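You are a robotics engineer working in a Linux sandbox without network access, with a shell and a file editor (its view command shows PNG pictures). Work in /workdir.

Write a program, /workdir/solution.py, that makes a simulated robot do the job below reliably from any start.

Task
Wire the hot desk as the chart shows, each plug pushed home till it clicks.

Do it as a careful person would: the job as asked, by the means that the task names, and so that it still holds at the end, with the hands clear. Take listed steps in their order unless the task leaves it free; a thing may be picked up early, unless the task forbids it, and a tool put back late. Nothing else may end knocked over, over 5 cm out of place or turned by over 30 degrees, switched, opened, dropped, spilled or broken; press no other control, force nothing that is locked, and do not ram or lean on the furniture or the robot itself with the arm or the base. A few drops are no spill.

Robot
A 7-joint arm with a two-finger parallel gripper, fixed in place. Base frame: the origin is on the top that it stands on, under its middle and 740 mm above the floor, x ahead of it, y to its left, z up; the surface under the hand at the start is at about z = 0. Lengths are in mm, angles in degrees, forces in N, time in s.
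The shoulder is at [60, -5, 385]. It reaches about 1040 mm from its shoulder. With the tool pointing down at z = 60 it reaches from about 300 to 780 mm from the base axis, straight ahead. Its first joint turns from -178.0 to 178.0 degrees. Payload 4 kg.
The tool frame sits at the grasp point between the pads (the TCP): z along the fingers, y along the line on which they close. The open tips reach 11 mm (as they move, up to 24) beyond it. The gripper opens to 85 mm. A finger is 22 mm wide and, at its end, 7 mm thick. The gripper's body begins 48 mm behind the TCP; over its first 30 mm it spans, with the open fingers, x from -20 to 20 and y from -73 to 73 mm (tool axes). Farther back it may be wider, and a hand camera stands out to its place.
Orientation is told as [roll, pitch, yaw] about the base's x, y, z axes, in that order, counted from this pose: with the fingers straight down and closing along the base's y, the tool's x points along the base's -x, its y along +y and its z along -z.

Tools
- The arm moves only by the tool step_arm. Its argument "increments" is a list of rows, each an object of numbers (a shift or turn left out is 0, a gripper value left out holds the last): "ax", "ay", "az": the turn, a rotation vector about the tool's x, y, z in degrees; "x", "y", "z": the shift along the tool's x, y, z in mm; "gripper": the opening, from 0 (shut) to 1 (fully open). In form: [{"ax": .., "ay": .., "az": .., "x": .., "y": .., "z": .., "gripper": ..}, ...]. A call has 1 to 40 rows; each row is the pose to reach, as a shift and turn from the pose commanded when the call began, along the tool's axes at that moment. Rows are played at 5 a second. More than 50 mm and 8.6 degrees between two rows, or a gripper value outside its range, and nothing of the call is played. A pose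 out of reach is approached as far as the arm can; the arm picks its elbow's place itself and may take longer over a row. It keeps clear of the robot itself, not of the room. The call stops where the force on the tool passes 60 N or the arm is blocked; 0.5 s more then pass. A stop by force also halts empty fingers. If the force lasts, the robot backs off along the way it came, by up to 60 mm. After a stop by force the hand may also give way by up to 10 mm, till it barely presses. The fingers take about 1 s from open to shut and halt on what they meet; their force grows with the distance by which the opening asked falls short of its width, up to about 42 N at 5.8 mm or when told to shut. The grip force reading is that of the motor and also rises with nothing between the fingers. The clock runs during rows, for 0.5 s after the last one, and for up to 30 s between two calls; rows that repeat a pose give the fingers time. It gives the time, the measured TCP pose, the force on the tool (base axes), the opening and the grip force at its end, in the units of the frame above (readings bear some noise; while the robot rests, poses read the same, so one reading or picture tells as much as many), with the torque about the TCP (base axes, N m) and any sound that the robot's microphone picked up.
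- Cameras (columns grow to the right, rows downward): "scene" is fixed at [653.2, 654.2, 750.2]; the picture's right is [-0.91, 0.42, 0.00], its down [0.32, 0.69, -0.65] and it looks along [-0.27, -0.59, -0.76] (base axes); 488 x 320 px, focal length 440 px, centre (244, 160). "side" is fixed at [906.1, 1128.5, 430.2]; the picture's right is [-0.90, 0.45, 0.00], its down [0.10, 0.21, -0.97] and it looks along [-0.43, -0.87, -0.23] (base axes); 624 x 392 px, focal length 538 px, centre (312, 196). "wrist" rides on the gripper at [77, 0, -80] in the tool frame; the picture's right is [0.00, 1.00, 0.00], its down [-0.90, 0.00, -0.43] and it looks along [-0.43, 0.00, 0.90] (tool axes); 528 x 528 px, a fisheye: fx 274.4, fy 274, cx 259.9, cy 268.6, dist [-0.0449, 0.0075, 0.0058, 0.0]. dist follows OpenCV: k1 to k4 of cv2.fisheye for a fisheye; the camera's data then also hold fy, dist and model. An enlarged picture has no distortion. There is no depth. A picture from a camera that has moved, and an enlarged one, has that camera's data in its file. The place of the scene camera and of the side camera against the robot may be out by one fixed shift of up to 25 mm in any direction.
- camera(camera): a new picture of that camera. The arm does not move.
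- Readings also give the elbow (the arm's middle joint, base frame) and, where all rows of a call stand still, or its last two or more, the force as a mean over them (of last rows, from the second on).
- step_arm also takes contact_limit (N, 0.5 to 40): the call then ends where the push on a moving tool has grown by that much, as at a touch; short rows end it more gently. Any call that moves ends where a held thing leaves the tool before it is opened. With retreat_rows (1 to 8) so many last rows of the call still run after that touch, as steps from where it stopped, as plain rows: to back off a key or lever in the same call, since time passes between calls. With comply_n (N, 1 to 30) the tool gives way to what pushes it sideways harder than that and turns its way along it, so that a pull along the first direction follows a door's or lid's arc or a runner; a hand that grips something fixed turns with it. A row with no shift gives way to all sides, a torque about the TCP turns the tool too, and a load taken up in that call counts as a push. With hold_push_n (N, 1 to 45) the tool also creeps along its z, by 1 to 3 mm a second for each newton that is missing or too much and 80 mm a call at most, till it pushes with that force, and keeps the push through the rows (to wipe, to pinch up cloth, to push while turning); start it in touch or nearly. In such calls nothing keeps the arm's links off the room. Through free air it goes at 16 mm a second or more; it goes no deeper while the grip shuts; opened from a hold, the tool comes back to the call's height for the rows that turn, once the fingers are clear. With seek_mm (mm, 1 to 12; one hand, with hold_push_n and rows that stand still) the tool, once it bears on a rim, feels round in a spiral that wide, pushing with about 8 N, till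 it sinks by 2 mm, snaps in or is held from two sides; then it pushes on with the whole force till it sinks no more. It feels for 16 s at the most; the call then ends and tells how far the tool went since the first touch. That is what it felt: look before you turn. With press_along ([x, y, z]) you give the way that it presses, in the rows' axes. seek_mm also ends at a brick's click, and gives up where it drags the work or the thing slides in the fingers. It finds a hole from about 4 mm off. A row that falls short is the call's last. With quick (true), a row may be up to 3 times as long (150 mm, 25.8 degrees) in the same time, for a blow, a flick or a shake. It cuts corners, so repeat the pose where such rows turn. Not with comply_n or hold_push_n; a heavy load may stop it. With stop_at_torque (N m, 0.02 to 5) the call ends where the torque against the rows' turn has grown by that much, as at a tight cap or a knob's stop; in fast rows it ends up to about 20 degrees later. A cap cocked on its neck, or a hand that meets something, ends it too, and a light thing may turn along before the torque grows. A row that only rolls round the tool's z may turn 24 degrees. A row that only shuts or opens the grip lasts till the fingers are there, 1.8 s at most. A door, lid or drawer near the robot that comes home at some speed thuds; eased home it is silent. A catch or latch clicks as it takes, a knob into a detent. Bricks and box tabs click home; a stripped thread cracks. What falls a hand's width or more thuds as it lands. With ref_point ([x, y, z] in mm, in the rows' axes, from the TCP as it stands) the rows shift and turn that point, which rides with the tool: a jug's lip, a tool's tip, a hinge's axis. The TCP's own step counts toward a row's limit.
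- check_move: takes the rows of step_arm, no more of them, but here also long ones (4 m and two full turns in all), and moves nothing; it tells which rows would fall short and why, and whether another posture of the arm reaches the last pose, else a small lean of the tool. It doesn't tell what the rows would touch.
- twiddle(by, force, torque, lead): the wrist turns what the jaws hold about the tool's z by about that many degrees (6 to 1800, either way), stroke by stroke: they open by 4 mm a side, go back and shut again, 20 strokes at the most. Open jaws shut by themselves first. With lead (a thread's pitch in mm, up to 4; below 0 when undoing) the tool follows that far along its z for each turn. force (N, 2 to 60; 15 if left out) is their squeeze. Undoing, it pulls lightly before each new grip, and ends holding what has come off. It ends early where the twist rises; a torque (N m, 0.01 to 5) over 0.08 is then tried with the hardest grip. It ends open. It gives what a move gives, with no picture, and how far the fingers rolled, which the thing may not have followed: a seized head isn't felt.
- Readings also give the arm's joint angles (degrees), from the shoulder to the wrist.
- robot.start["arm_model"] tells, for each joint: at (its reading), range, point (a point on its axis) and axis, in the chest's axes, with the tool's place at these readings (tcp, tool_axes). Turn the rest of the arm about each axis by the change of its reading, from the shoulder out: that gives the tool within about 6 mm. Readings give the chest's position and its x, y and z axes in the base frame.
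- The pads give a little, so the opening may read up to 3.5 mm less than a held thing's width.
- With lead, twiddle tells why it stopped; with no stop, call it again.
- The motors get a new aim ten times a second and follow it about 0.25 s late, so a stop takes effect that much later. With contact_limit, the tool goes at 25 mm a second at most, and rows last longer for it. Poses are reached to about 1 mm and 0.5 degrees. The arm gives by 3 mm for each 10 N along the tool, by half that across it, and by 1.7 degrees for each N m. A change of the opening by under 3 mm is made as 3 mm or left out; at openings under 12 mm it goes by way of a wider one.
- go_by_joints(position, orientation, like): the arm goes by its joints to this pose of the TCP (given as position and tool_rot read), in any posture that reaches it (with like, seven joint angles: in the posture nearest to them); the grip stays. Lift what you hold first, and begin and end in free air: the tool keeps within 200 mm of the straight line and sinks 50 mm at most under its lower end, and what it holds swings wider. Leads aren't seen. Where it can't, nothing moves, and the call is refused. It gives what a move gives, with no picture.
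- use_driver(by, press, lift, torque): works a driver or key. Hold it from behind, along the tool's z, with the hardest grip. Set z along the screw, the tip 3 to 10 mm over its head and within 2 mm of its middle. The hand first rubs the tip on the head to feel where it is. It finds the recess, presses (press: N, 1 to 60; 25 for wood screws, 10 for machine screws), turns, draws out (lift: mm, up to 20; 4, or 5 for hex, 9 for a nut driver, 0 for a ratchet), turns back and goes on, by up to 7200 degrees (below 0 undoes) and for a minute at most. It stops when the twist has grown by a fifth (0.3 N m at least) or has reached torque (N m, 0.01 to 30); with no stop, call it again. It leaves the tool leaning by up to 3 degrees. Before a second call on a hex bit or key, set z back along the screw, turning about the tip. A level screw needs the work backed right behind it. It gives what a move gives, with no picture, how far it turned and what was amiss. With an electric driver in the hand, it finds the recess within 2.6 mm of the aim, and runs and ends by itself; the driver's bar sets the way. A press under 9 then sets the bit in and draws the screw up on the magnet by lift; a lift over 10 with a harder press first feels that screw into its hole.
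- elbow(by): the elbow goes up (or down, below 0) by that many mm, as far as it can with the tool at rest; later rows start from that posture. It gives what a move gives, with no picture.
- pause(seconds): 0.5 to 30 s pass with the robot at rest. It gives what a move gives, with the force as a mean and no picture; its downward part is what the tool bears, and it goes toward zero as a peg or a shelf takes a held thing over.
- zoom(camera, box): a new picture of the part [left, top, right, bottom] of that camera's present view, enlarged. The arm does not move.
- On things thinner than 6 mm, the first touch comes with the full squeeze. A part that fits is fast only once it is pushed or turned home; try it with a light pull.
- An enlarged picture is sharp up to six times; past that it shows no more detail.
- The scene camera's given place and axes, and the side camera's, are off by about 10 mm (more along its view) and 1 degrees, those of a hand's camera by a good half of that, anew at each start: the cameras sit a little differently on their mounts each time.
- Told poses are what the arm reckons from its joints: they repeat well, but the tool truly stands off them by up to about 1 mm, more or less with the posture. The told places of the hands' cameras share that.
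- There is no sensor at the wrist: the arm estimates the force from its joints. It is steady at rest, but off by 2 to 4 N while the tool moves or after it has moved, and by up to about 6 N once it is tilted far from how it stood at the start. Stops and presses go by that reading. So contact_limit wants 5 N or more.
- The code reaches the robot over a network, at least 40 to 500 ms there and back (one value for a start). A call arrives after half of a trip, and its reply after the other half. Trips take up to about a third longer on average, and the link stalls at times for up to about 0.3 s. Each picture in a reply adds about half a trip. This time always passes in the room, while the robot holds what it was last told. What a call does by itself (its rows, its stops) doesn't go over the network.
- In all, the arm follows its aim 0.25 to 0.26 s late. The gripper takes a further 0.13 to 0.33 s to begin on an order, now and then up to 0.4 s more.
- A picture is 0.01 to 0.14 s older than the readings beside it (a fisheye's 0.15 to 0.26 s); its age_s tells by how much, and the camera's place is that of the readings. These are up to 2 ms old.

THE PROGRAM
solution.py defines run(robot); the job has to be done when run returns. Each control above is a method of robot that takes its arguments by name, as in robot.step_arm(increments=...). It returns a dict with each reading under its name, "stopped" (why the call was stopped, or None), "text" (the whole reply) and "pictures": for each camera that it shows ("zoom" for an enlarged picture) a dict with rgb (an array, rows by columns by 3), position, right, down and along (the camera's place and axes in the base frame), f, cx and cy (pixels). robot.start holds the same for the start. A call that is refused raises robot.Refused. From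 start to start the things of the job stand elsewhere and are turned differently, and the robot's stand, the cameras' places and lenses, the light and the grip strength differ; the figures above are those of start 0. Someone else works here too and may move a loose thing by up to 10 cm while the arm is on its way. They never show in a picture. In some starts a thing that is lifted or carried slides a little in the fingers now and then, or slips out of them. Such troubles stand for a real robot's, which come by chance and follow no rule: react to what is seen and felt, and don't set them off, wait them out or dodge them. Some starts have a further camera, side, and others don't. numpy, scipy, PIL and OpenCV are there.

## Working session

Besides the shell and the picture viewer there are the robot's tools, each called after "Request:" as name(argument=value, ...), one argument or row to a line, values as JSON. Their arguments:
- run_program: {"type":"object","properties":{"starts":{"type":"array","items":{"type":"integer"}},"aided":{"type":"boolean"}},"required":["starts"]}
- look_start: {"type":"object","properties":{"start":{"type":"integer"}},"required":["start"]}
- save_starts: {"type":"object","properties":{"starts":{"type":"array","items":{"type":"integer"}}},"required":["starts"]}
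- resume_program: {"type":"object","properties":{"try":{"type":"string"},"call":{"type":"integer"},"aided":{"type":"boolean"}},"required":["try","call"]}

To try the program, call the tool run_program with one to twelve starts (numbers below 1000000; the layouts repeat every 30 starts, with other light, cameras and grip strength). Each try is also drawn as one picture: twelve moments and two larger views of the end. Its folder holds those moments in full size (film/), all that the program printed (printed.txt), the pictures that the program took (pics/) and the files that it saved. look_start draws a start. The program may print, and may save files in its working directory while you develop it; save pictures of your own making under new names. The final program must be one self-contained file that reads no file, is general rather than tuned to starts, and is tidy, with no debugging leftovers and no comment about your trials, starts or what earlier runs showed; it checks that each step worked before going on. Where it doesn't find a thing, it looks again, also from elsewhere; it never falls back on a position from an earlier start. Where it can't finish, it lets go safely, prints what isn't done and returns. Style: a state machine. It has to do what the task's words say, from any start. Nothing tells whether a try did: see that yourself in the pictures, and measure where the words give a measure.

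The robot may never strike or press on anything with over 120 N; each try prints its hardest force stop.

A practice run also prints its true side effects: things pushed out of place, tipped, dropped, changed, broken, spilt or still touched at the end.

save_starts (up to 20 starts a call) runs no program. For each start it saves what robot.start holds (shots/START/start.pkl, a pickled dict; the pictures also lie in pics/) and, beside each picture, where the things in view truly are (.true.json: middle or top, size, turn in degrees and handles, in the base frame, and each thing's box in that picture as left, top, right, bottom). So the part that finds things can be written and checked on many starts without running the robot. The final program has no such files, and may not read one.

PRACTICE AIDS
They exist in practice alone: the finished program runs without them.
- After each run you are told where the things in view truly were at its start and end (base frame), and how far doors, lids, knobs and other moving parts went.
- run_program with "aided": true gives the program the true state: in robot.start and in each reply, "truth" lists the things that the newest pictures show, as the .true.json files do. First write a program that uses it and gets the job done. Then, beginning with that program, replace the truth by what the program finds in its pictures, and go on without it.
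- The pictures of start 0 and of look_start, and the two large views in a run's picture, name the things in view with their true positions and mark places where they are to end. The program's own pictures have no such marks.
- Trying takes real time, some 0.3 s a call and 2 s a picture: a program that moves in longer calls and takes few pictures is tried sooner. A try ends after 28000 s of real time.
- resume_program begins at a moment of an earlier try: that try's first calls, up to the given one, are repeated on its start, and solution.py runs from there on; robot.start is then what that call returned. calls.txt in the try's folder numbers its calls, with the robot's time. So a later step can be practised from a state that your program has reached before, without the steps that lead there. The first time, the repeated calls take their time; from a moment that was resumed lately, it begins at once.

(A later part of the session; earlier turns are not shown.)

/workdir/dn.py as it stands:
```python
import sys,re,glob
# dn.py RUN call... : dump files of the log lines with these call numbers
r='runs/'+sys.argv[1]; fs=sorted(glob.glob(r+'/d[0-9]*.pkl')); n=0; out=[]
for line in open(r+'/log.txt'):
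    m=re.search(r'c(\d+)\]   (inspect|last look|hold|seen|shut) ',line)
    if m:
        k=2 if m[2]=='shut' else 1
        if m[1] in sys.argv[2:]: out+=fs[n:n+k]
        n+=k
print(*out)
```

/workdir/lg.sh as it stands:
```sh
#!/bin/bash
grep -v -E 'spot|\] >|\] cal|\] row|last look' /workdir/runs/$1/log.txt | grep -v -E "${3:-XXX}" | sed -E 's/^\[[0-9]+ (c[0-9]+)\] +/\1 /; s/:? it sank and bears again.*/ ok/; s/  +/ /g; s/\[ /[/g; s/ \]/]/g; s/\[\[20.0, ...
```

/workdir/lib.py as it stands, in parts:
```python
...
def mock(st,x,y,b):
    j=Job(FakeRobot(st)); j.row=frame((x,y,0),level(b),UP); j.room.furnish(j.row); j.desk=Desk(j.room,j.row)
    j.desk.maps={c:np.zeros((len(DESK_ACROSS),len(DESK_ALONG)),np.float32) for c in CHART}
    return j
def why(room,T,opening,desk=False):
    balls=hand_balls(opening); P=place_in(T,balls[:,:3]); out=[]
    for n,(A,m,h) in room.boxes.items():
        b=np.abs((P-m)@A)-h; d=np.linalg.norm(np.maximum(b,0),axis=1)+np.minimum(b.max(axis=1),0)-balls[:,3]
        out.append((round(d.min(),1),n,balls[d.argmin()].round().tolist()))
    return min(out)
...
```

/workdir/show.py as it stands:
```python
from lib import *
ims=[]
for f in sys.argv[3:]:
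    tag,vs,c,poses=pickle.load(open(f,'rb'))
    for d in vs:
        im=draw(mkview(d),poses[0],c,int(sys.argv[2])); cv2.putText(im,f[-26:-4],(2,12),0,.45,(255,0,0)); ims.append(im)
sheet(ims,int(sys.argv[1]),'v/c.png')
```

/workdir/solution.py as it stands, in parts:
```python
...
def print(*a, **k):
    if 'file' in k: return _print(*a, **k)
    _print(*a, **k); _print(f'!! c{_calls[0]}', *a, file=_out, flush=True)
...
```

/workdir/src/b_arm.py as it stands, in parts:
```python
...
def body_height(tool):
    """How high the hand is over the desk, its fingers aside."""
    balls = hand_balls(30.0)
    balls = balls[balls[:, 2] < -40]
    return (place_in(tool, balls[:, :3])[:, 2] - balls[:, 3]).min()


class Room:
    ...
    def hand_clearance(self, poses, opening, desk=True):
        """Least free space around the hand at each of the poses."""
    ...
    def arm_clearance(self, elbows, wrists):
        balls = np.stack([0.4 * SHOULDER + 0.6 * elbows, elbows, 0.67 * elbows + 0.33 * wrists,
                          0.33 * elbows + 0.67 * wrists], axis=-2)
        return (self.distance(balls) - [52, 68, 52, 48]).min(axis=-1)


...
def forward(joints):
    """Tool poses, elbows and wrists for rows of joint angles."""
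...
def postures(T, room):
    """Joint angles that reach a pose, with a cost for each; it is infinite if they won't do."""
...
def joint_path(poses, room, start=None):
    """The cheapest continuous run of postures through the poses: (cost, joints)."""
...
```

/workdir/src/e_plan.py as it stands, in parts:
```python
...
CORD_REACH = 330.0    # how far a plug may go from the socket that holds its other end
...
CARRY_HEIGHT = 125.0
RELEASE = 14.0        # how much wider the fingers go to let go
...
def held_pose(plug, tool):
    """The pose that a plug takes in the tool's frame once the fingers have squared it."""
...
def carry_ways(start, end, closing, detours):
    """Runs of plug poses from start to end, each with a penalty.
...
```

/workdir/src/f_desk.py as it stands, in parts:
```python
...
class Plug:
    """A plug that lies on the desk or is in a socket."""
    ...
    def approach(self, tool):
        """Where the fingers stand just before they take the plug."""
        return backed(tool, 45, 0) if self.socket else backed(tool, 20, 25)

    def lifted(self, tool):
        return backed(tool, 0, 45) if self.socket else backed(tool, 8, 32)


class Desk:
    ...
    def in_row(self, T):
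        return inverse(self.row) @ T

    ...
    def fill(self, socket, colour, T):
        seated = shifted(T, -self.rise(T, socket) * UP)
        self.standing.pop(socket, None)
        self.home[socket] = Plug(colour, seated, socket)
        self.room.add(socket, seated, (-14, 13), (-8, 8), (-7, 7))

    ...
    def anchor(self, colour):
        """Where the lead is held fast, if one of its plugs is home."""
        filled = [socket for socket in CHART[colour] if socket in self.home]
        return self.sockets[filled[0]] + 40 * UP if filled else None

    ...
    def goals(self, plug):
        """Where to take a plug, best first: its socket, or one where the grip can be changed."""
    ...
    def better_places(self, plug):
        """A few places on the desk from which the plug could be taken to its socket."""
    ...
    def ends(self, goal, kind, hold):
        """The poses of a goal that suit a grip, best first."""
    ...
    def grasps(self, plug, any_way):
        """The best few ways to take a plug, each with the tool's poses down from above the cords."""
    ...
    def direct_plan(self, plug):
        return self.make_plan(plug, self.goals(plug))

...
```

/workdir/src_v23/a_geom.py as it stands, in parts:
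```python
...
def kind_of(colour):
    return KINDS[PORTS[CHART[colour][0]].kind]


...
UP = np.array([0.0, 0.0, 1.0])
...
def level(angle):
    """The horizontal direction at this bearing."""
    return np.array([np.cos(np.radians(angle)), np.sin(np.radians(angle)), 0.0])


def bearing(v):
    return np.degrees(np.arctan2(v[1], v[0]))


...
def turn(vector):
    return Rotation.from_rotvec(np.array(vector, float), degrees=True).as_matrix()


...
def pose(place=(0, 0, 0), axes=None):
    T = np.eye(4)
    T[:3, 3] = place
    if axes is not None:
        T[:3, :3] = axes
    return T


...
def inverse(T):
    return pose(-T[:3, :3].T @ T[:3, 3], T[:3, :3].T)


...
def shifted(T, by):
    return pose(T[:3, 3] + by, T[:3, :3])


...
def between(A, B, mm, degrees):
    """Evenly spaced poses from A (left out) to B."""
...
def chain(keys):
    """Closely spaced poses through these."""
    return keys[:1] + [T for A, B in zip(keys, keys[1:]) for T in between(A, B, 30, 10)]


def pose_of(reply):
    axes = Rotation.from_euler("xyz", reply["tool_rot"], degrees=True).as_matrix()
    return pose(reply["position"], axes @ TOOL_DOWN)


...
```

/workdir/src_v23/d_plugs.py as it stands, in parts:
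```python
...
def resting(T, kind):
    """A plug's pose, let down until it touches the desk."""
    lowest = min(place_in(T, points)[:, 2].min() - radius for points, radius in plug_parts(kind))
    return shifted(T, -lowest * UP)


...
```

View /workdir/runs/034_start206/film.png

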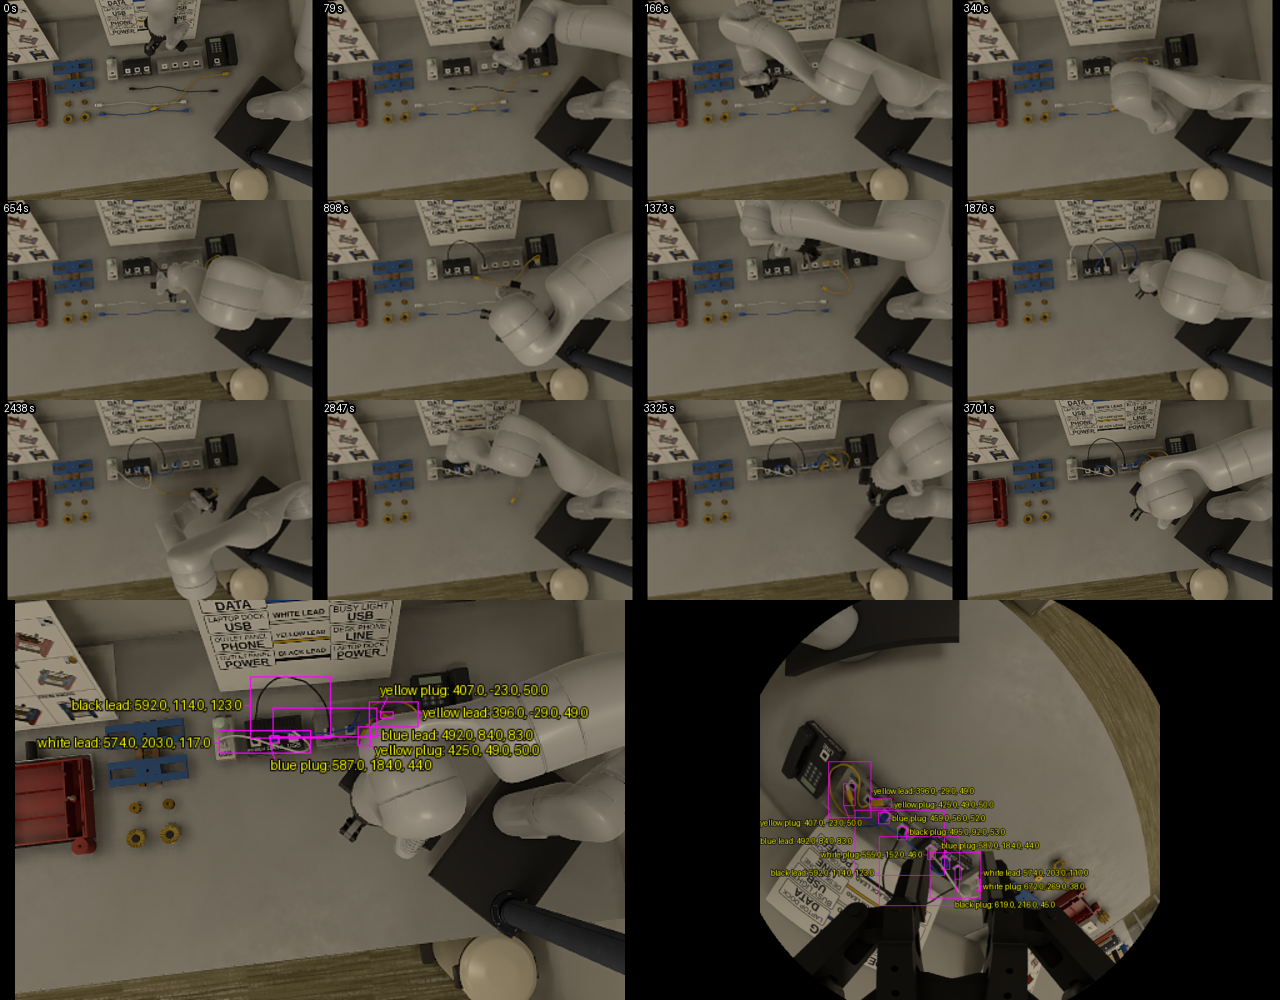

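```bash
cd /workdir && X='seen|spot|eased|> |last look|hold 1[0-9.]+ 0.[5-9][0-9]* -?0.[0-9] -?[01] |shut|follow|light [a-z]+ [A-Z]|parked|firm|push |dragged|withdraw off'; f() { ./lg.sh $1 120 "$X" | uniq -f2 | sed -E 's/ inspect / /; s/ \[-?[0-9.]+ -?[0-9.]+\] $//; s/no plan (direct|detour)_plan/no \1/; s/\.[0-9]( |\])/\1/g' | awk '/ plan /{sub(/^c[0-9]+ plan/,""); sub(/\[.*/,""); printf " ->%s", $0; next} {printf "\n%s", $0}'; }; f 034_start200; echo; echo =====; f 034_start204;  declare -f f > f.sh; echo "X='$X'" >> f.sh
```

```text
c50 drift [0 0 0] looks 7 n 39 9 miss 0 0 row [286 385 0] 0.0
c55 no direct black [446 -56.] 7
c68 black 0 [448 -56 6] 8 -> (None, False) 
c107 black 0 [85 -105 6.] -179 -> ('dock POWER', True) 
c159 black 0 [353 -136 7] -33 [-7 8] [[2.5, 20], [20.0, 20]]
c159 put off
c171 yellow 0 [649 -121 6] 0 -> ('panel SPARE', False) 
c198 hold 14 0 1 0 
c208 no direct yellow [400 3.] 116
c215 yellow panel SPARE 1 [400 1 60] -98 -> (None, False) 
c259 yellow 0 [306 -147 6] -119 -> ('panel SPARE', False) 
c298 yellow panel SPARE 0 [400 -0 58] 86 -> ('phone LINE', True) 
c349 astray black
c355 black dock POWER 0 [75 0 45] -10 -> HOIST 
c368 heard pop step_arm
c399 no direct yellow [432 -116.] -90
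c412 yellow 0 [432 -115 7] -92 -> (None, False) 
c447 no direct yellow [298 -160.] 180
c458 yellow 0 [298 -161 7] -176 [0 -7] [[20.0, 5], [20.0, 20]]
c458 put off
c473 black 0 [185 -126 5] -89 -> ('panel POWER', True) 
c524 black 0 [419 -159 6] -21 [0 2] [[20.0, 19], [20.0, 20]] -> ('dock POWER', True) 
c581 yellow 0 [212 -65 18] -108 -> ('panel PHONE', True) 
c597 opening 2.4
!! c597 take: the fingers did not close on the yellow plug alone
c625 yellow 0 [209 -73 10] -116 -> ('panel PHONE', True) 
c641 hold 15 0 -1 0 
c644 heard pop go_by_joints
!! c670 The black plug has come loose from dock POWER.
c699 white 0 [67 -281 5] -164 -> ('light USB', True) 
c763 white 0 [260 -123 5] -41 -> ('dock USB', True) 
c822 blue 0 [147 -301 6] -169 -> ('dock DATA', True) 
c880 blue 0 [322 -179 6] -76 -> ('panel DATA', True) 
c910 seek -0.1
c911 back 2 [-0 -0]
!! c914 insert: something is in the way above panel DATA
c945 black 0 [379 -146 7] -32 -> ('dock POWER', True) 
c994 drag touch blue 15 [-2 1 -0]
c1014 blue 0 [316 -151 7] 3 -> ('panel DATA', True) 
c1048 hold 12 0 0 0 
!! c1048 insert: the blue plug has shifted far in the fingers
c1082 blue 0 [324 -81 7] 69 [-0 -16] [[20.0, 2], [20.0, 20]] -> ('panel DATA', True) 
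c1101 hold 15 0 -0 76 
c1112 hold 15 0 0 2 
c1116 seek 2.2
c1117 back 2 [-2 5]
c1122 hold 15 0 -2 9 
c1126 seek 1.6
c1127 back 3 [3 -1]
c1132 hold 15 0 -0 -2 
c1136 seek 5.8
c1137 back 5 [-3 -0]
!! c1147 push_home: the blue plug does not click into panel DATA
c1184 drag touch blue 18 [-1 -0 1]
c1203 no direct blue [-104 -54.] -98
c1203 no detour blue [-104 -54.] -98
c1209 blue dock DATA 1 [120 0 45] -158 -> HOIST 
c1222 heard pop step_arm
!! c1257 The yellow plug has come loose from panel PHONE.
c1271 yellow panel PHONE 1 [348 0 55] 4 -> ('panel PHONE', True) 
c1310 blue 0 [154 -143 6] -142 -> ('dock DATA', True) 
c1360 no direct blue [-102 -54.] -98
c1360 no detour blue [-102 -54.] -98
c1364 blue dock DATA 0 [120 -0 45] 36 -> HOIST 
c1379 heard pop step_arm
c1420 blue 0 [488 -155 8] -33 -> ('panel DATA', True) 
c1442 hold 20 0 7 -56 
!! c1442 take: the blue plug has shifted far in the fingers
c1467 blue 0 [404 -55 7] 73 [0 88] [[20.0, 2], [20.0, 20]] -> ('panel DATA', True) 
c1515 no direct blue [458 -112.] -150
c1522 blue 0 [459 -111 6] -150 -> (None, False) 
c1548 no direct blue [448 -182.] -112
c1558 blue 0 [448 -181 7] -116 -> (None, False) 
c1590 no direct blue [402 -204.] -120
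c1598 blue 0 [401 -206 7] -122 -> (None, False) 
c1622 no direct blue [354 -220.] -128
c1630 blue 0 [354 -221 6] -128 -> (None, False) 
c1655 no direct blue [302 -224.] -128
c1663 blue 0 [301 -224 6] -132 -> (None, False) 
c1696 blue 0 [251 -220 6] -138 -> ('dock DATA', True) 
!! c1745 All plugs are home.
=====

c49 drift [0 0 0] looks 7 n 40 9 miss 0 0 row [285 385 0] -0.0
c68 black 0 [143 -65 5] 170 -> ('dock POWER', True) 
c123 black 0 [345 -130 8] -38 [-15 9] [[2.5, 2], [20.0, 20]]
c123 put off
c134 yellow 0 [607 -137 6] -11 -> ('panel SPARE', False) 
c175 yellow panel SPARE 1 [400 0 59] -97 -> ('phone LINE', True) 
c213 no direct yellow [292 -88.] -135
c225 black 0 [371 -133 6] -42 [-5 1] [[20.0, 5], [20.0, 6]]
c225 put off
c225 no direct yellow [292 -88.] -135
c241 yellow 0 [291 -88 9] -137 -> (None, False) 
c283 yellow 0 [280 -178 6] -117 -> ('panel PHONE', True) 
c308 seek 4.4
c333 no direct black [396 -48.] -68
c341 black 0 [388 -55 15] -64
!! c341 inspect: the black plug does not show clearly
c356 no direct black [396 -48.] -68
c362 black 0 [388 -55 17] -64
!! c362 inspect: the black plug does not show clearly
c388 drag touch black 7 [0 0 0]
c407 astray black
c411 black dock POWER 0 [74 -0 44] 92 -> HOIST 
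c424 heard pop step_arm
c459 black 0 [252 -82 5] 168 -> ('panel POWER', True) 
c507 no direct black [426 -102.] -128
c516 black 0 [427 -101 5] -129 -> (None, False) 
c533 heard thud go_by_joints
c538 no direct black [464 -150.] -112
c544 black 0 [463 -150 5] -116 -> (None, False) 
c567 no direct black [424 -198.] -112
c578 black 0 [424 -199 6] -110 -> (None, False) 
c608 no direct black [396 -190.] -112
c616 black 0 [398 -190 5] -112 -> (None, False) 
c651 no direct black [354 -216.] -128
c659 black 0 [354 -216 5] -125 -> (None, False) 
c681 no direct black [302 -232.] -128
c689 black 0 [302 -231 5] -133 -> (None, False) 
c703 hold 12 0 -1 0 
c717 black panel POWER 1 [249 0 52] -90 -> HOIST 
c730 heard pop step_arm
c762 black 0 [507 -165 7] 20 -> ('panel POWER', True) 
c814 no direct black [392 -68.] -45
c824 black 0 [394 -65 5] -42 -> (None, False) 
c863 black 0 [431 -144 5] -51 -> ('dock POWER', True) 
c890 hold 12 0 -1 0 
c918 white 0 [-37 -130 4] 177 -> ('light USB', True) 
c974 white 0 [266 -113 4] -38 -> ('dock USB', True) 
c1004 seek 7.4
c1005 back 7 [-0 11]
!! c1011 push_home: the white plug does not click into dock USB
c1039 white 0 [260 -135 4] -49 -> ('dock USB', True) 
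c1090 blue 0 [21 -196 6] -174 -> ('dock DATA', True) 
c1140 blue 0 [339 -191 6] -66 -> ('panel DATA', True) 
!! c1193 All plugs are home.
```

```bash
cd /workdir && . f.sh; f 034_start203 | head -75; echo; for s in 198 199 201 202 205 207 209; do echo -n "== $s"; f 034_start$s | grep -E 'black|yellow' | head -8 | sed -E "s/^c[0-9]+ //; s/ 0 \[/ [/; s/, True\) ?//; s/[(']//g; s/panel //g" | tr '\n' ';'; echo; done
```

```text
c69 drift [0 0 0] looks 8 n 46 9 miss 0 0 row [743 196 0] -135.0
c84 black 0 [180 -61 5] 173 -> ('dock POWER', True) 
!! c95 take: the fingers met something beside the black plug
c119 yellow 0 [595 -112 6] -2 -> ('panel SPARE', False) 
c159 yellow panel SPARE 1 [400 -0 58] 76 -> ('phone LINE', True) 
c188 seek 7 [-1 -0] ok
c202 no direct yellow [338 -160.] -172
c213 yellow 0 [337 -161 7] -173 [0 88] [[3.5, 20], [20.0, 20]]
c213 put off
c231 blue 0 [490 -85 6] -17 -> ('panel DATA', True) 
c284 blue 0 [105 -98 6] -142 -> ('dock DATA', True) 
c337 black 0 [180 -61 6] 173 -> ('dock POWER', True) 
!! c348 take: the fingers met something beside the black plug
c363 drag touch black 12 [-0 1 2]
c395 black 0 [564 -153 5] 1 -> ('panel POWER', True) 
c442 no direct black [142 -42.] -172
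c442 no direct yellow [266 -48.] 173
c442 no detour black [142 -42.] -172
c442 no detour yellow [266 -48.] 173
c452 drag touch black 13 [-1 0 2]
c461 no direct yellow [264 -46.] 165
c461 no direct black [140 -48.] -172
c461 no detour yellow [264 -46.] 165
c461 no detour black [140 -48.] -172
c470 drag touch yellow 15 [0 0 1]
c479 no direct black [140 -48.] -172
c479 no direct yellow [262 -54.] 173
c479 no detour black [140 -48.] -172
c479 no detour yellow [262 -54.] 173
c487 drag touch black 12 [-1 0 2]
c496 no direct black [142 -64.] -165
c496 no direct yellow [262 -54.] 173
c504 black 0 [139 -64 7] -168 -> (None, False) 
c552 black 0 [56 -84 5] -167 -> ('dock POWER', True) 
c594 no direct yellow [162 -48.] -165
c594 no detour yellow [162 -48.] -165
c602 drag touch yellow 20 [-2 0 0]
c603 stopped step_arm stopped in row 7: the force on the tool passed its limit at 60 N (the readings are from after the 
c622 no direct yellow [168 -52.] -165
c635 yellow 0 [169 -54 15] -173 [-21 -57] [[20.0, 5], [20.0, 20]]
c635 put off
c646 white 0 [85 -144 5] 175 -> ('light USB', True) 
c677 seek 3.3
c705 astray yellow
c711 yellow phone LINE 0 [502 -0 43] 49 -> HOIST 
c725 heard pop step_arm
!! c767 The black plug has come loose from panel POWER.
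c789 black panel POWER 0 [249 0 55] 2 -> ('panel POWER', True) 
c845 white 0 [302 -111 4] -34 [-0 -0] [[20.0, 2], [20.0, 20]]
c845 put off
c845 no direct yellow [220 -38.] 142
c855 yellow 0 [501 -150 6] -56 -> ('panel PHONE', False) 
c896 yellow panel PHONE 1 [350 0 58] 32 -> ('phone LINE', True) 
c930 no direct yellow [202 -32.] -172
c940 yellow 0 [206 -36 12] 165 [-14 70] [[8.5, 5], [20.0, 5]]
!! c940 inspect: the yellow plug does not show clearly
c958 no direct yellow [200 -32.] -172
c969 yellow 0 [206 -36 15] 165 [-29 -4] [[2.5, 5], [2.5, 5]]
!! c969 inspect: the yellow plug does not show clearly
c998 drag touch yellow 29 [-3 -1 1]
c1019 no direct yellow [202 -34.] 173
c1033 yellow 0 [205 -38 20] 161 [-46 -0.] [[7.0, 5], [20.0, 20]]
c1033 put off
c1044 white 0 [303 -112 4] -29 -> ('dock USB', True) 
c1095 no direct yellow [202 -36.] 158
c1107 yellow 0 [205 -40 20] 147 [-43 -9] [[5.5, 5], [20.0, 20]] -> ('panel PHONE', True) 
!! c1120 take: the fingers met something beside the yellow plug
c1150 drag touch yellow 17 [1 0 2]
c1151 heard thud step_arm
c1154 heard pop go_by_joints
c1169 astray yellow
c1173 yellow phone LINE 0 [502 -0 43.] 65 -> HOIST 
c1186 heard pop step_arm
!! c1221 The black plug has come loose from panel POWER.

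== 198yellow [536 -61 6] 9 -> PHONE, False) ;yellow PHONE 1 [349 -0 57] 89 -> phone LINE;yellow [235 -112 8] -151 -> PHONE;no direct black [418 -56.] 0;black [419 -56 6] 2 -> None, False) ;black [13 -64 6] -172 -> dock POWER;black [358 -92 7] -30 -> POWER;
== 199black [456 -87 5] 4 -> POWER;black [48 -116 5] -154 [-0 -2] [[14.0, 20], [20.0, 20]] -> dock POWER;yellow [577 -193 6] -13 -> SPARE, False) ;yellow SPARE 1 [400 0 59] -98 -> phone LINE;yellow [222 -150 6] -158 -> PHONE;
== 201yellow [578 -98 6] 0 -> SPARE, False) ;yellow SPARE 1 [400 0 57] -90 -> phone LINE;yellow [586 -197 6] -12 -> PHONE;black [480 -67 5] 8 -> POWER;black [127 -124 6] -126 -> dock POWER;
== 202no direct black [442 -68.] 8;no direct yellow [622 -92.] 0;black [443 -70 5] 5 [-0 -0] [[20.0, 16], [20.0, 20]] -> POWER;black [35 -104 5] -161 -> dock POWER;no direct yellow [622 -92.] 0;yellow [623 -92 6] 1 -> PHONE, False) ;yellow PHONE 1 [350 -0 57] 100 -> phone LINE;no direct yellow [268 -72.] -150;
== 205black [489 -82 5] 2 -> POWER;black [50 -105 5] -156 -> dock POWER;yellow [520 -150 6] 5 -> SPARE, False) ;yellow SPARE 1 [400 0 58] -89 -> phone LINE;yellow [201 -141 6] -160 -> PHONE;
== 207black [103 -59 5] 178 -> POWER;black [515 -77 6] -18 -> dock POWER;yellow [135 -199 6] -178 -> DATA, False) ;yellow DATA 1 [299 -0 57] 51 -> PHONE;yellow [494 -137 7] -23 -> DATA, False) ;yellow DATA 1 [299 -0 57] 66 -> phone LINE;
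== 209black [82 -69 5] 177 -> dock POWER;no direct black [368 -60.] -15;black [366 -61 7] -15 -> None, False) ;black [286 -97 5] -39 [-0 0] [[20.0, 15], [20.0, 20]] -> POWER;yellow [622 -113 6] 1 -> None, False) ;yellow [561 -109 6] 1 -> PHONE, False) ;yellow PHONE 1 [349 0 59] -81 -> phone LINE;no direct yellow [270 -68.] -143;
```

```bash
cd /workdir && cat src/a_geom.py > solution.py; cat >> solution.py <<'E'
def run(robot):
    r = robot.start; T = pose_of(r)
    print(r['position'], r['force'], r['gripper_width'], r['grip_force'])
    step = inverse(T)[:3, :3] @ UP
    rows = [dict(zip('xyz', map(float, step * d))) for d in (15, 30, 45, 45)]
    r = robot.step_arm(increments=rows, contact_limit=25)
    print(r['text'][:420], r.get('heard'))
E
grep -E 'c12[3-8]\]' runs/028_start164/log.txt | cut -c1-200
```

```text
[12 c124]   last look 0.98 [-0.26 -0.08  0.61] [0.55 0.74 0.14]
[12 c127]    stopped step_arm stopped in row 2: the force on the tool passed its limit at 60 N (the readings are from after the stop); the c [-2.5, 0.4, 7.5]
[12 c128] > recover
```

Request:
resume_program(
  try="028_start164",
  call=126,
)

```text
start 164: the program ran to its end; ended at 230 s after 1 calls; force stops 0; side effects: yellow lead b is still touched; yellow lead is still touched; picture: runs/035_start164/film.png
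truly, at the start (base frame, mm): blue lead middle [606.0, 132.0, 3.0]; blue plug middle [410.0, 184.0, 7.0], turned 74.0 degrees; blue plug middle [802.0, 84.0, 7.0], turned -104.0 degrees; white lead middle [550.0, 171.0, 2.0]; white plug middle [353.0, 134.0, 5.0], turned 100.0 degrees; white plug middle [747.0, 207.0, 5.0], turned -79.0 degrees; yellow lead middle [581.0, 256.0, 3.0]; yellow plug middle [378.0, 260.0, 7.0], turned 89.0 degrees; yellow plug middle [783.0, 251.0, 7.0], turned -91.0 degrees; black lead middle [620.0, 300.0, 3.0]; black plug middle [419.0, 302.0, 6.0], turned 89.0 degrees; black plug middle [820.0, 298.0, 6.0], turned -91.0 degrees
truly, at the end (base frame, mm): blue lead middle [606.0, 132.0, 3.0]; blue plug middle [410.0, 184.0, 7.0], turned 74.0 degrees; blue plug middle [802.0, 84.0, 7.0], turned -104.0 degrees; white lead middle [550.0, 171.0, 2.0]; white plug middle [353.0, 134.0, 5.0], turned 100.0 degrees; white plug middle [747.0, 207.0, 5.0], turned -79.0 degrees; yellow lead middle [583.0, 344.0, 51.0]; yellow plug middle [405.0, 272.0, 7.0], turned 114.0 degrees; yellow plug middle [700.0, 385.0, 88.0], turned -130.0 degrees; black lead middle [620.0, 300.0, 3.0]; black plug middle [419.0, 302.0, 6.0], turned 89.0 degrees; black plug middle [820.0, 298.0, 6.0], turned -91.0 degrees; wiring chart middle [464.0, 602.0, 140.0], turned 0.0 degrees
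[676.1, 385.8, 76.4] [-1.3, 0.2, 2.1] 12.7 29.9
time_s: 229.5
position: [676.7, 384.9, 120.5]
tool_rot: [-0.7, -29.7, 0.4]
force: [-0.7, -0.1, -0.2]
ft_torque: [-0.13, 0.01, -0.04]
gripper_width: 3.1
grip_force: 29.8
joint angles: [38.7, 60.3, -2.3, 70.1, 40.9, 32.8, 109.1]
elbow: [349.1, 224.0, 592.9]
joints allow a turn about the tool's z of: [350.0, -80.0]
chest position: [-0.2, 0.0, 384.7]
chest axes: [[1.0, 0.0, 0.0], [0.0, 1.0, 0.0], [0.0, 0.0, 1.0]] None
```

```bash
cd /workdir && cat >> lib.py <<'E'
def load(f):
    name,row,picks,heeded,tries,home,standing,a,wide=pickle.load(open(f,'rb'))
    j=mock(0,row[0,3],row[1,3],bearing(row[:3,0]))
    for p in home: j.desk.fill(p['socket'],p['colour'],p['pose'])
    return j
def snap(run,call):
    fs={int(f.split('/s')[-1][:-4]):f for f in glob.glob(f'/workdir/runs/{run}/s*.pkl')}
    return load(fs[max(k for k in fs if k<=call)])
def lay(j,c,x,y,h,roll=0):
    return Plug(c,resting(j.row@pose((x,y,6),turn([0,0,h])@turn([roll,0,0])),kind_of(c)))
def diag(d,p,step=2):
    import collections
    gr=d.grasps(p,False); print(' grasps',[round(float(np.degrees(np.arccos(-g.tool[2,2])))) for g,_ in gr])
    for goal in d.goals(p)[:1]:
      for grasp,way_in in gr[::step]:
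        hold=held_pose(p.pose,grasp.tool); lead_in=way_in+chain([grasp.tool,p.lifted(grasp.tool)])
        opening=np.abs(hold[1,:3])@p.kind.body+RELEASE; to_tool=inverse(hold); room=d.room
        for end in d.ends(goal,p.kind,hold)[:2]:
            above=pose((*end[:2,3],CARRY_HEIGHT),end[:3,:3]); descent=[T@to_tool for T in between(above,end,30,10)]
            seated=shifted(descent[-1],-15*UP); tz=d.in_row(seated)[:3,2].round(1)
            if tz[1]<-.3: continue
            if room.hand_clearance(seated,opening,False)<-6 or body_height(seated)<14: print('  ',tz,'seat'); continue
            if room.hand_clearance(descent,opening,False).min()<0: print('  ',tz,'descent clr'); continue
            c,q=joint_path(descent,room)
            if q is None: print('  ',tz,'descent ik'); continue
            c0,q0=joint_path(lead_in,room); r=collections.Counter(); start=lead_in[-1]@hold
            if q0 is None: print('  ',tz,'lead in'); continue
            for pen,plugs in carry_ways(start,above,hold[1,:3],[-o*room.row[:3,1] for o in (130,60,210)]):
                an=d.anchor(p.colour)
                if an is not None:
                    taut=np.linalg.norm([T[:3,3]-an for T in [start]+plugs],axis=1)
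                    if taut.max()>max(CORD_REACH,taut[0]+10): r['taut']+=1; continue
                tools=[T@to_tool for T in plugs]; free=room.hand_clearance(tools,16.)
                if np.any(free<np.minimum(6+5*np.arange(len(tools)),18)): r['free']+=1; continue
                if any(not np.isfinite(postures(T,room)[1]).any() for T in tools): r['ik']+=1; continue
                r['ok' if joint_path(lead_in+tools+descent,room)[1] is not None else 'cont' if joint_path(tools,room)[1] is None else 'join']+=1
            print('  ',tz,dict(r),q0[-1].round(),q[0].round())
E
cat > t28.py <<'E'
from lib import *
j=snap('034_start206',275); d=j.desk
for x,y,h in ((242,-172,-151),(234,-126,176),(260,-115,173)):
    p=lay(j,'yellow',x,y,h); print(x,y,h); diag(d,p,1)
    g=next(d.better_places(p),None); print('  ->',d.in_row(g.poses[0])[:2,3].round(),round(bearing(d.in_row(g.poses[0])[:3,0])))
for way in range(-155,-80,13):
    print(way,[''.join('.#'[bool(d.direct_plan(lay(j,'yellow',502+r*level(way)[0],r*level(way)[1],way+b)))] for b in (-37,-25,-12,0,12,25,37)) for r in (230,290)])
E
time python3 t28.py
```

```text
242 -172 -151
 grasps [55, 60, 35, 28]
   [ 0.   0.6 -0.8] {'ik': 18, 'ok': 3, 'free': 9} [ -7.  73.   5. 137.  68. -67.  31.] [ 30.  46.  -7. 139. 104.  41.  -5.]
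   [ 0.   0.5 -0.9] {'ik': 16, 'ok': 4, 'free': 10} [ -3.  78.  13. 135.  72. -80.  30.] [ 25.  43.  -7. 138. 104.  35.   1.]
   [ 0.   0.8 -0.6] {'ok': 19, 'ik': 6, 'cont': 5} [ 28.  60.  28. 139.  62. -64.   3.] [ 52.  61.   0. 136.  96.  55. -22.]
   [ 0.   0.9 -0.5] {'ok': 18, 'ik': 6, 'cont': 6} [ 23.  52.  13. 137.  57. -41.   3.] [ 56.  67.  -0. 133.  90.  60. -24.]
  -> [ 239. -123.] -155
234 -126 176
 grasps []
  -> [ 266. -110.] -155
260 -115 173
 grasps []
  -> [294. -97.] -155
-155 ['...####', '..#####']
-142 ['...####', '...####']
-129 ['..#####', '...####']
-116 ['..#####', '...####']
-103 ['.######', '...####']
-90 ['...####', '.......']
real	0m59.462s
user	0m58.316s
sys	0m0.943s
```

```bash
cd /workdir && grep -E 'c(84|9[0-9]|337|34[5-9])\]' runs/034_start203/log.txt | grep -v spot | cut -c1-170; grep -E 'c(425|43[6-9])\]' runs/034_start206/log.txt | grep -v spot| cut -c1-170;  grep -E 'c1(19[0-9]|20[0-9]|38[0-9])\].*(spot|no plan)' runs/034_start206/log.txt; cat > t29.py <<'E'
from lib import *
for run,call,c,x,y,h,pl,sp in (('034_start203',84,'black',180.4,-61.5,173,'direct_plan',20),('034_start206',425,'yellow',208.5,-44.8,161,'detour_plan',13.5)):
    j=snap(run,call); d=j.desk; p=lay(j,c,x,y,h); p.space=((20,sp),(20,20)); P=getattr(d,pl)(p); g=P.grasp
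    print(g.opening,d.in_row(g.tool)[:3,2:].T,why(d.room,g.tool,g.opening),why(d.room,p.approach(g.tool),g.opening),P.postures[-1].round())
    poses,e,w=forward(P.postures[-1:]); print(d.room.arm_clearance(e,w))
E
python3 t29.py; python3 show.py 3 400 $(python3 dn.py 034_start203 92 93 94) $(python3 dn.py 034_start206 436 437 438)
```

```text
[12 c84]   inspect black  0.94 [180.47 -61.72   5.99] 173 [-0.85  1.24] [[20.0, 20.0], [20.0, 20.0]]
[12 c84]   plan ('dock POWER', True) [-0.56  0.07 -0.83]
[12 c84] > take
[12 c94]   last look 0.9 [ 0.36  0.18 -0.03] [-0.08 -0.   -0.1 ]
[12 c95] > recover
[13 c98] > survey
[48 c337]   inspect black  0.91 [180.32 -61.36   6.03] 173 [-0.92  1.64] [[20.0, 20.0], [20.0, 20.0]]
[48 c337]   plan ('dock POWER', True) [-0.56  0.07 -0.83]
[48 c337] > take
[49 c347]   last look 0.85 [-0.06  0.29 -0.03] [-0.05  0.    0.05]
[49 c348] > recover
[77 c425]   inspect yellow  0.96 [208.59 -44.87   6.15] 161 [-0.94  0.26] [[20.0, 13.5], [20.0, 20.0]]
[78 c425]   plan (None, False) [ 0.1  -0.03 -0.99]
[78 c425] > take
[78 c438]   last look 0.95 [-0.08  0.   -0.01] [-0.09 -0.    0.28]
[78 c439] > recover
[208 c1201]   spot yellow [ 472. -140.] 37 0.03
[208 c1201]   spot yellow [164. -40.] 158 0.09
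[244 c1382]   spot yellow [ 384. -136.] 135 0.04
[244 c1382]   spot yellow [ 462. -146.] -7 0.02
26.0 [[ -0.57   0.07  -0.82]
 [193.08 -63.06  27.47]] (np.float64(2.5), 'panel', [-13.0, 46.0, -25.0, 0.0]) (np.float64(23.5), 'dock', [-11.0, 20.0, 24.0, 0.0]) [  23.   60.   35.  124. -124.   56.  149.]
[120.57]
27.0 [[  0.08  -0.03  -1.  ]
 [205.29 -44.75  26.37]] (np.float64(2.3), 'panel', [11.0, -20.0, 24.0, 0.0]) (np.float64(8.1), 'panel', [11.0, -20.0, 24.0, 0.0]) [   4.   54.  -25.   98. -148.  -41.  -21.]
[131.55]
```

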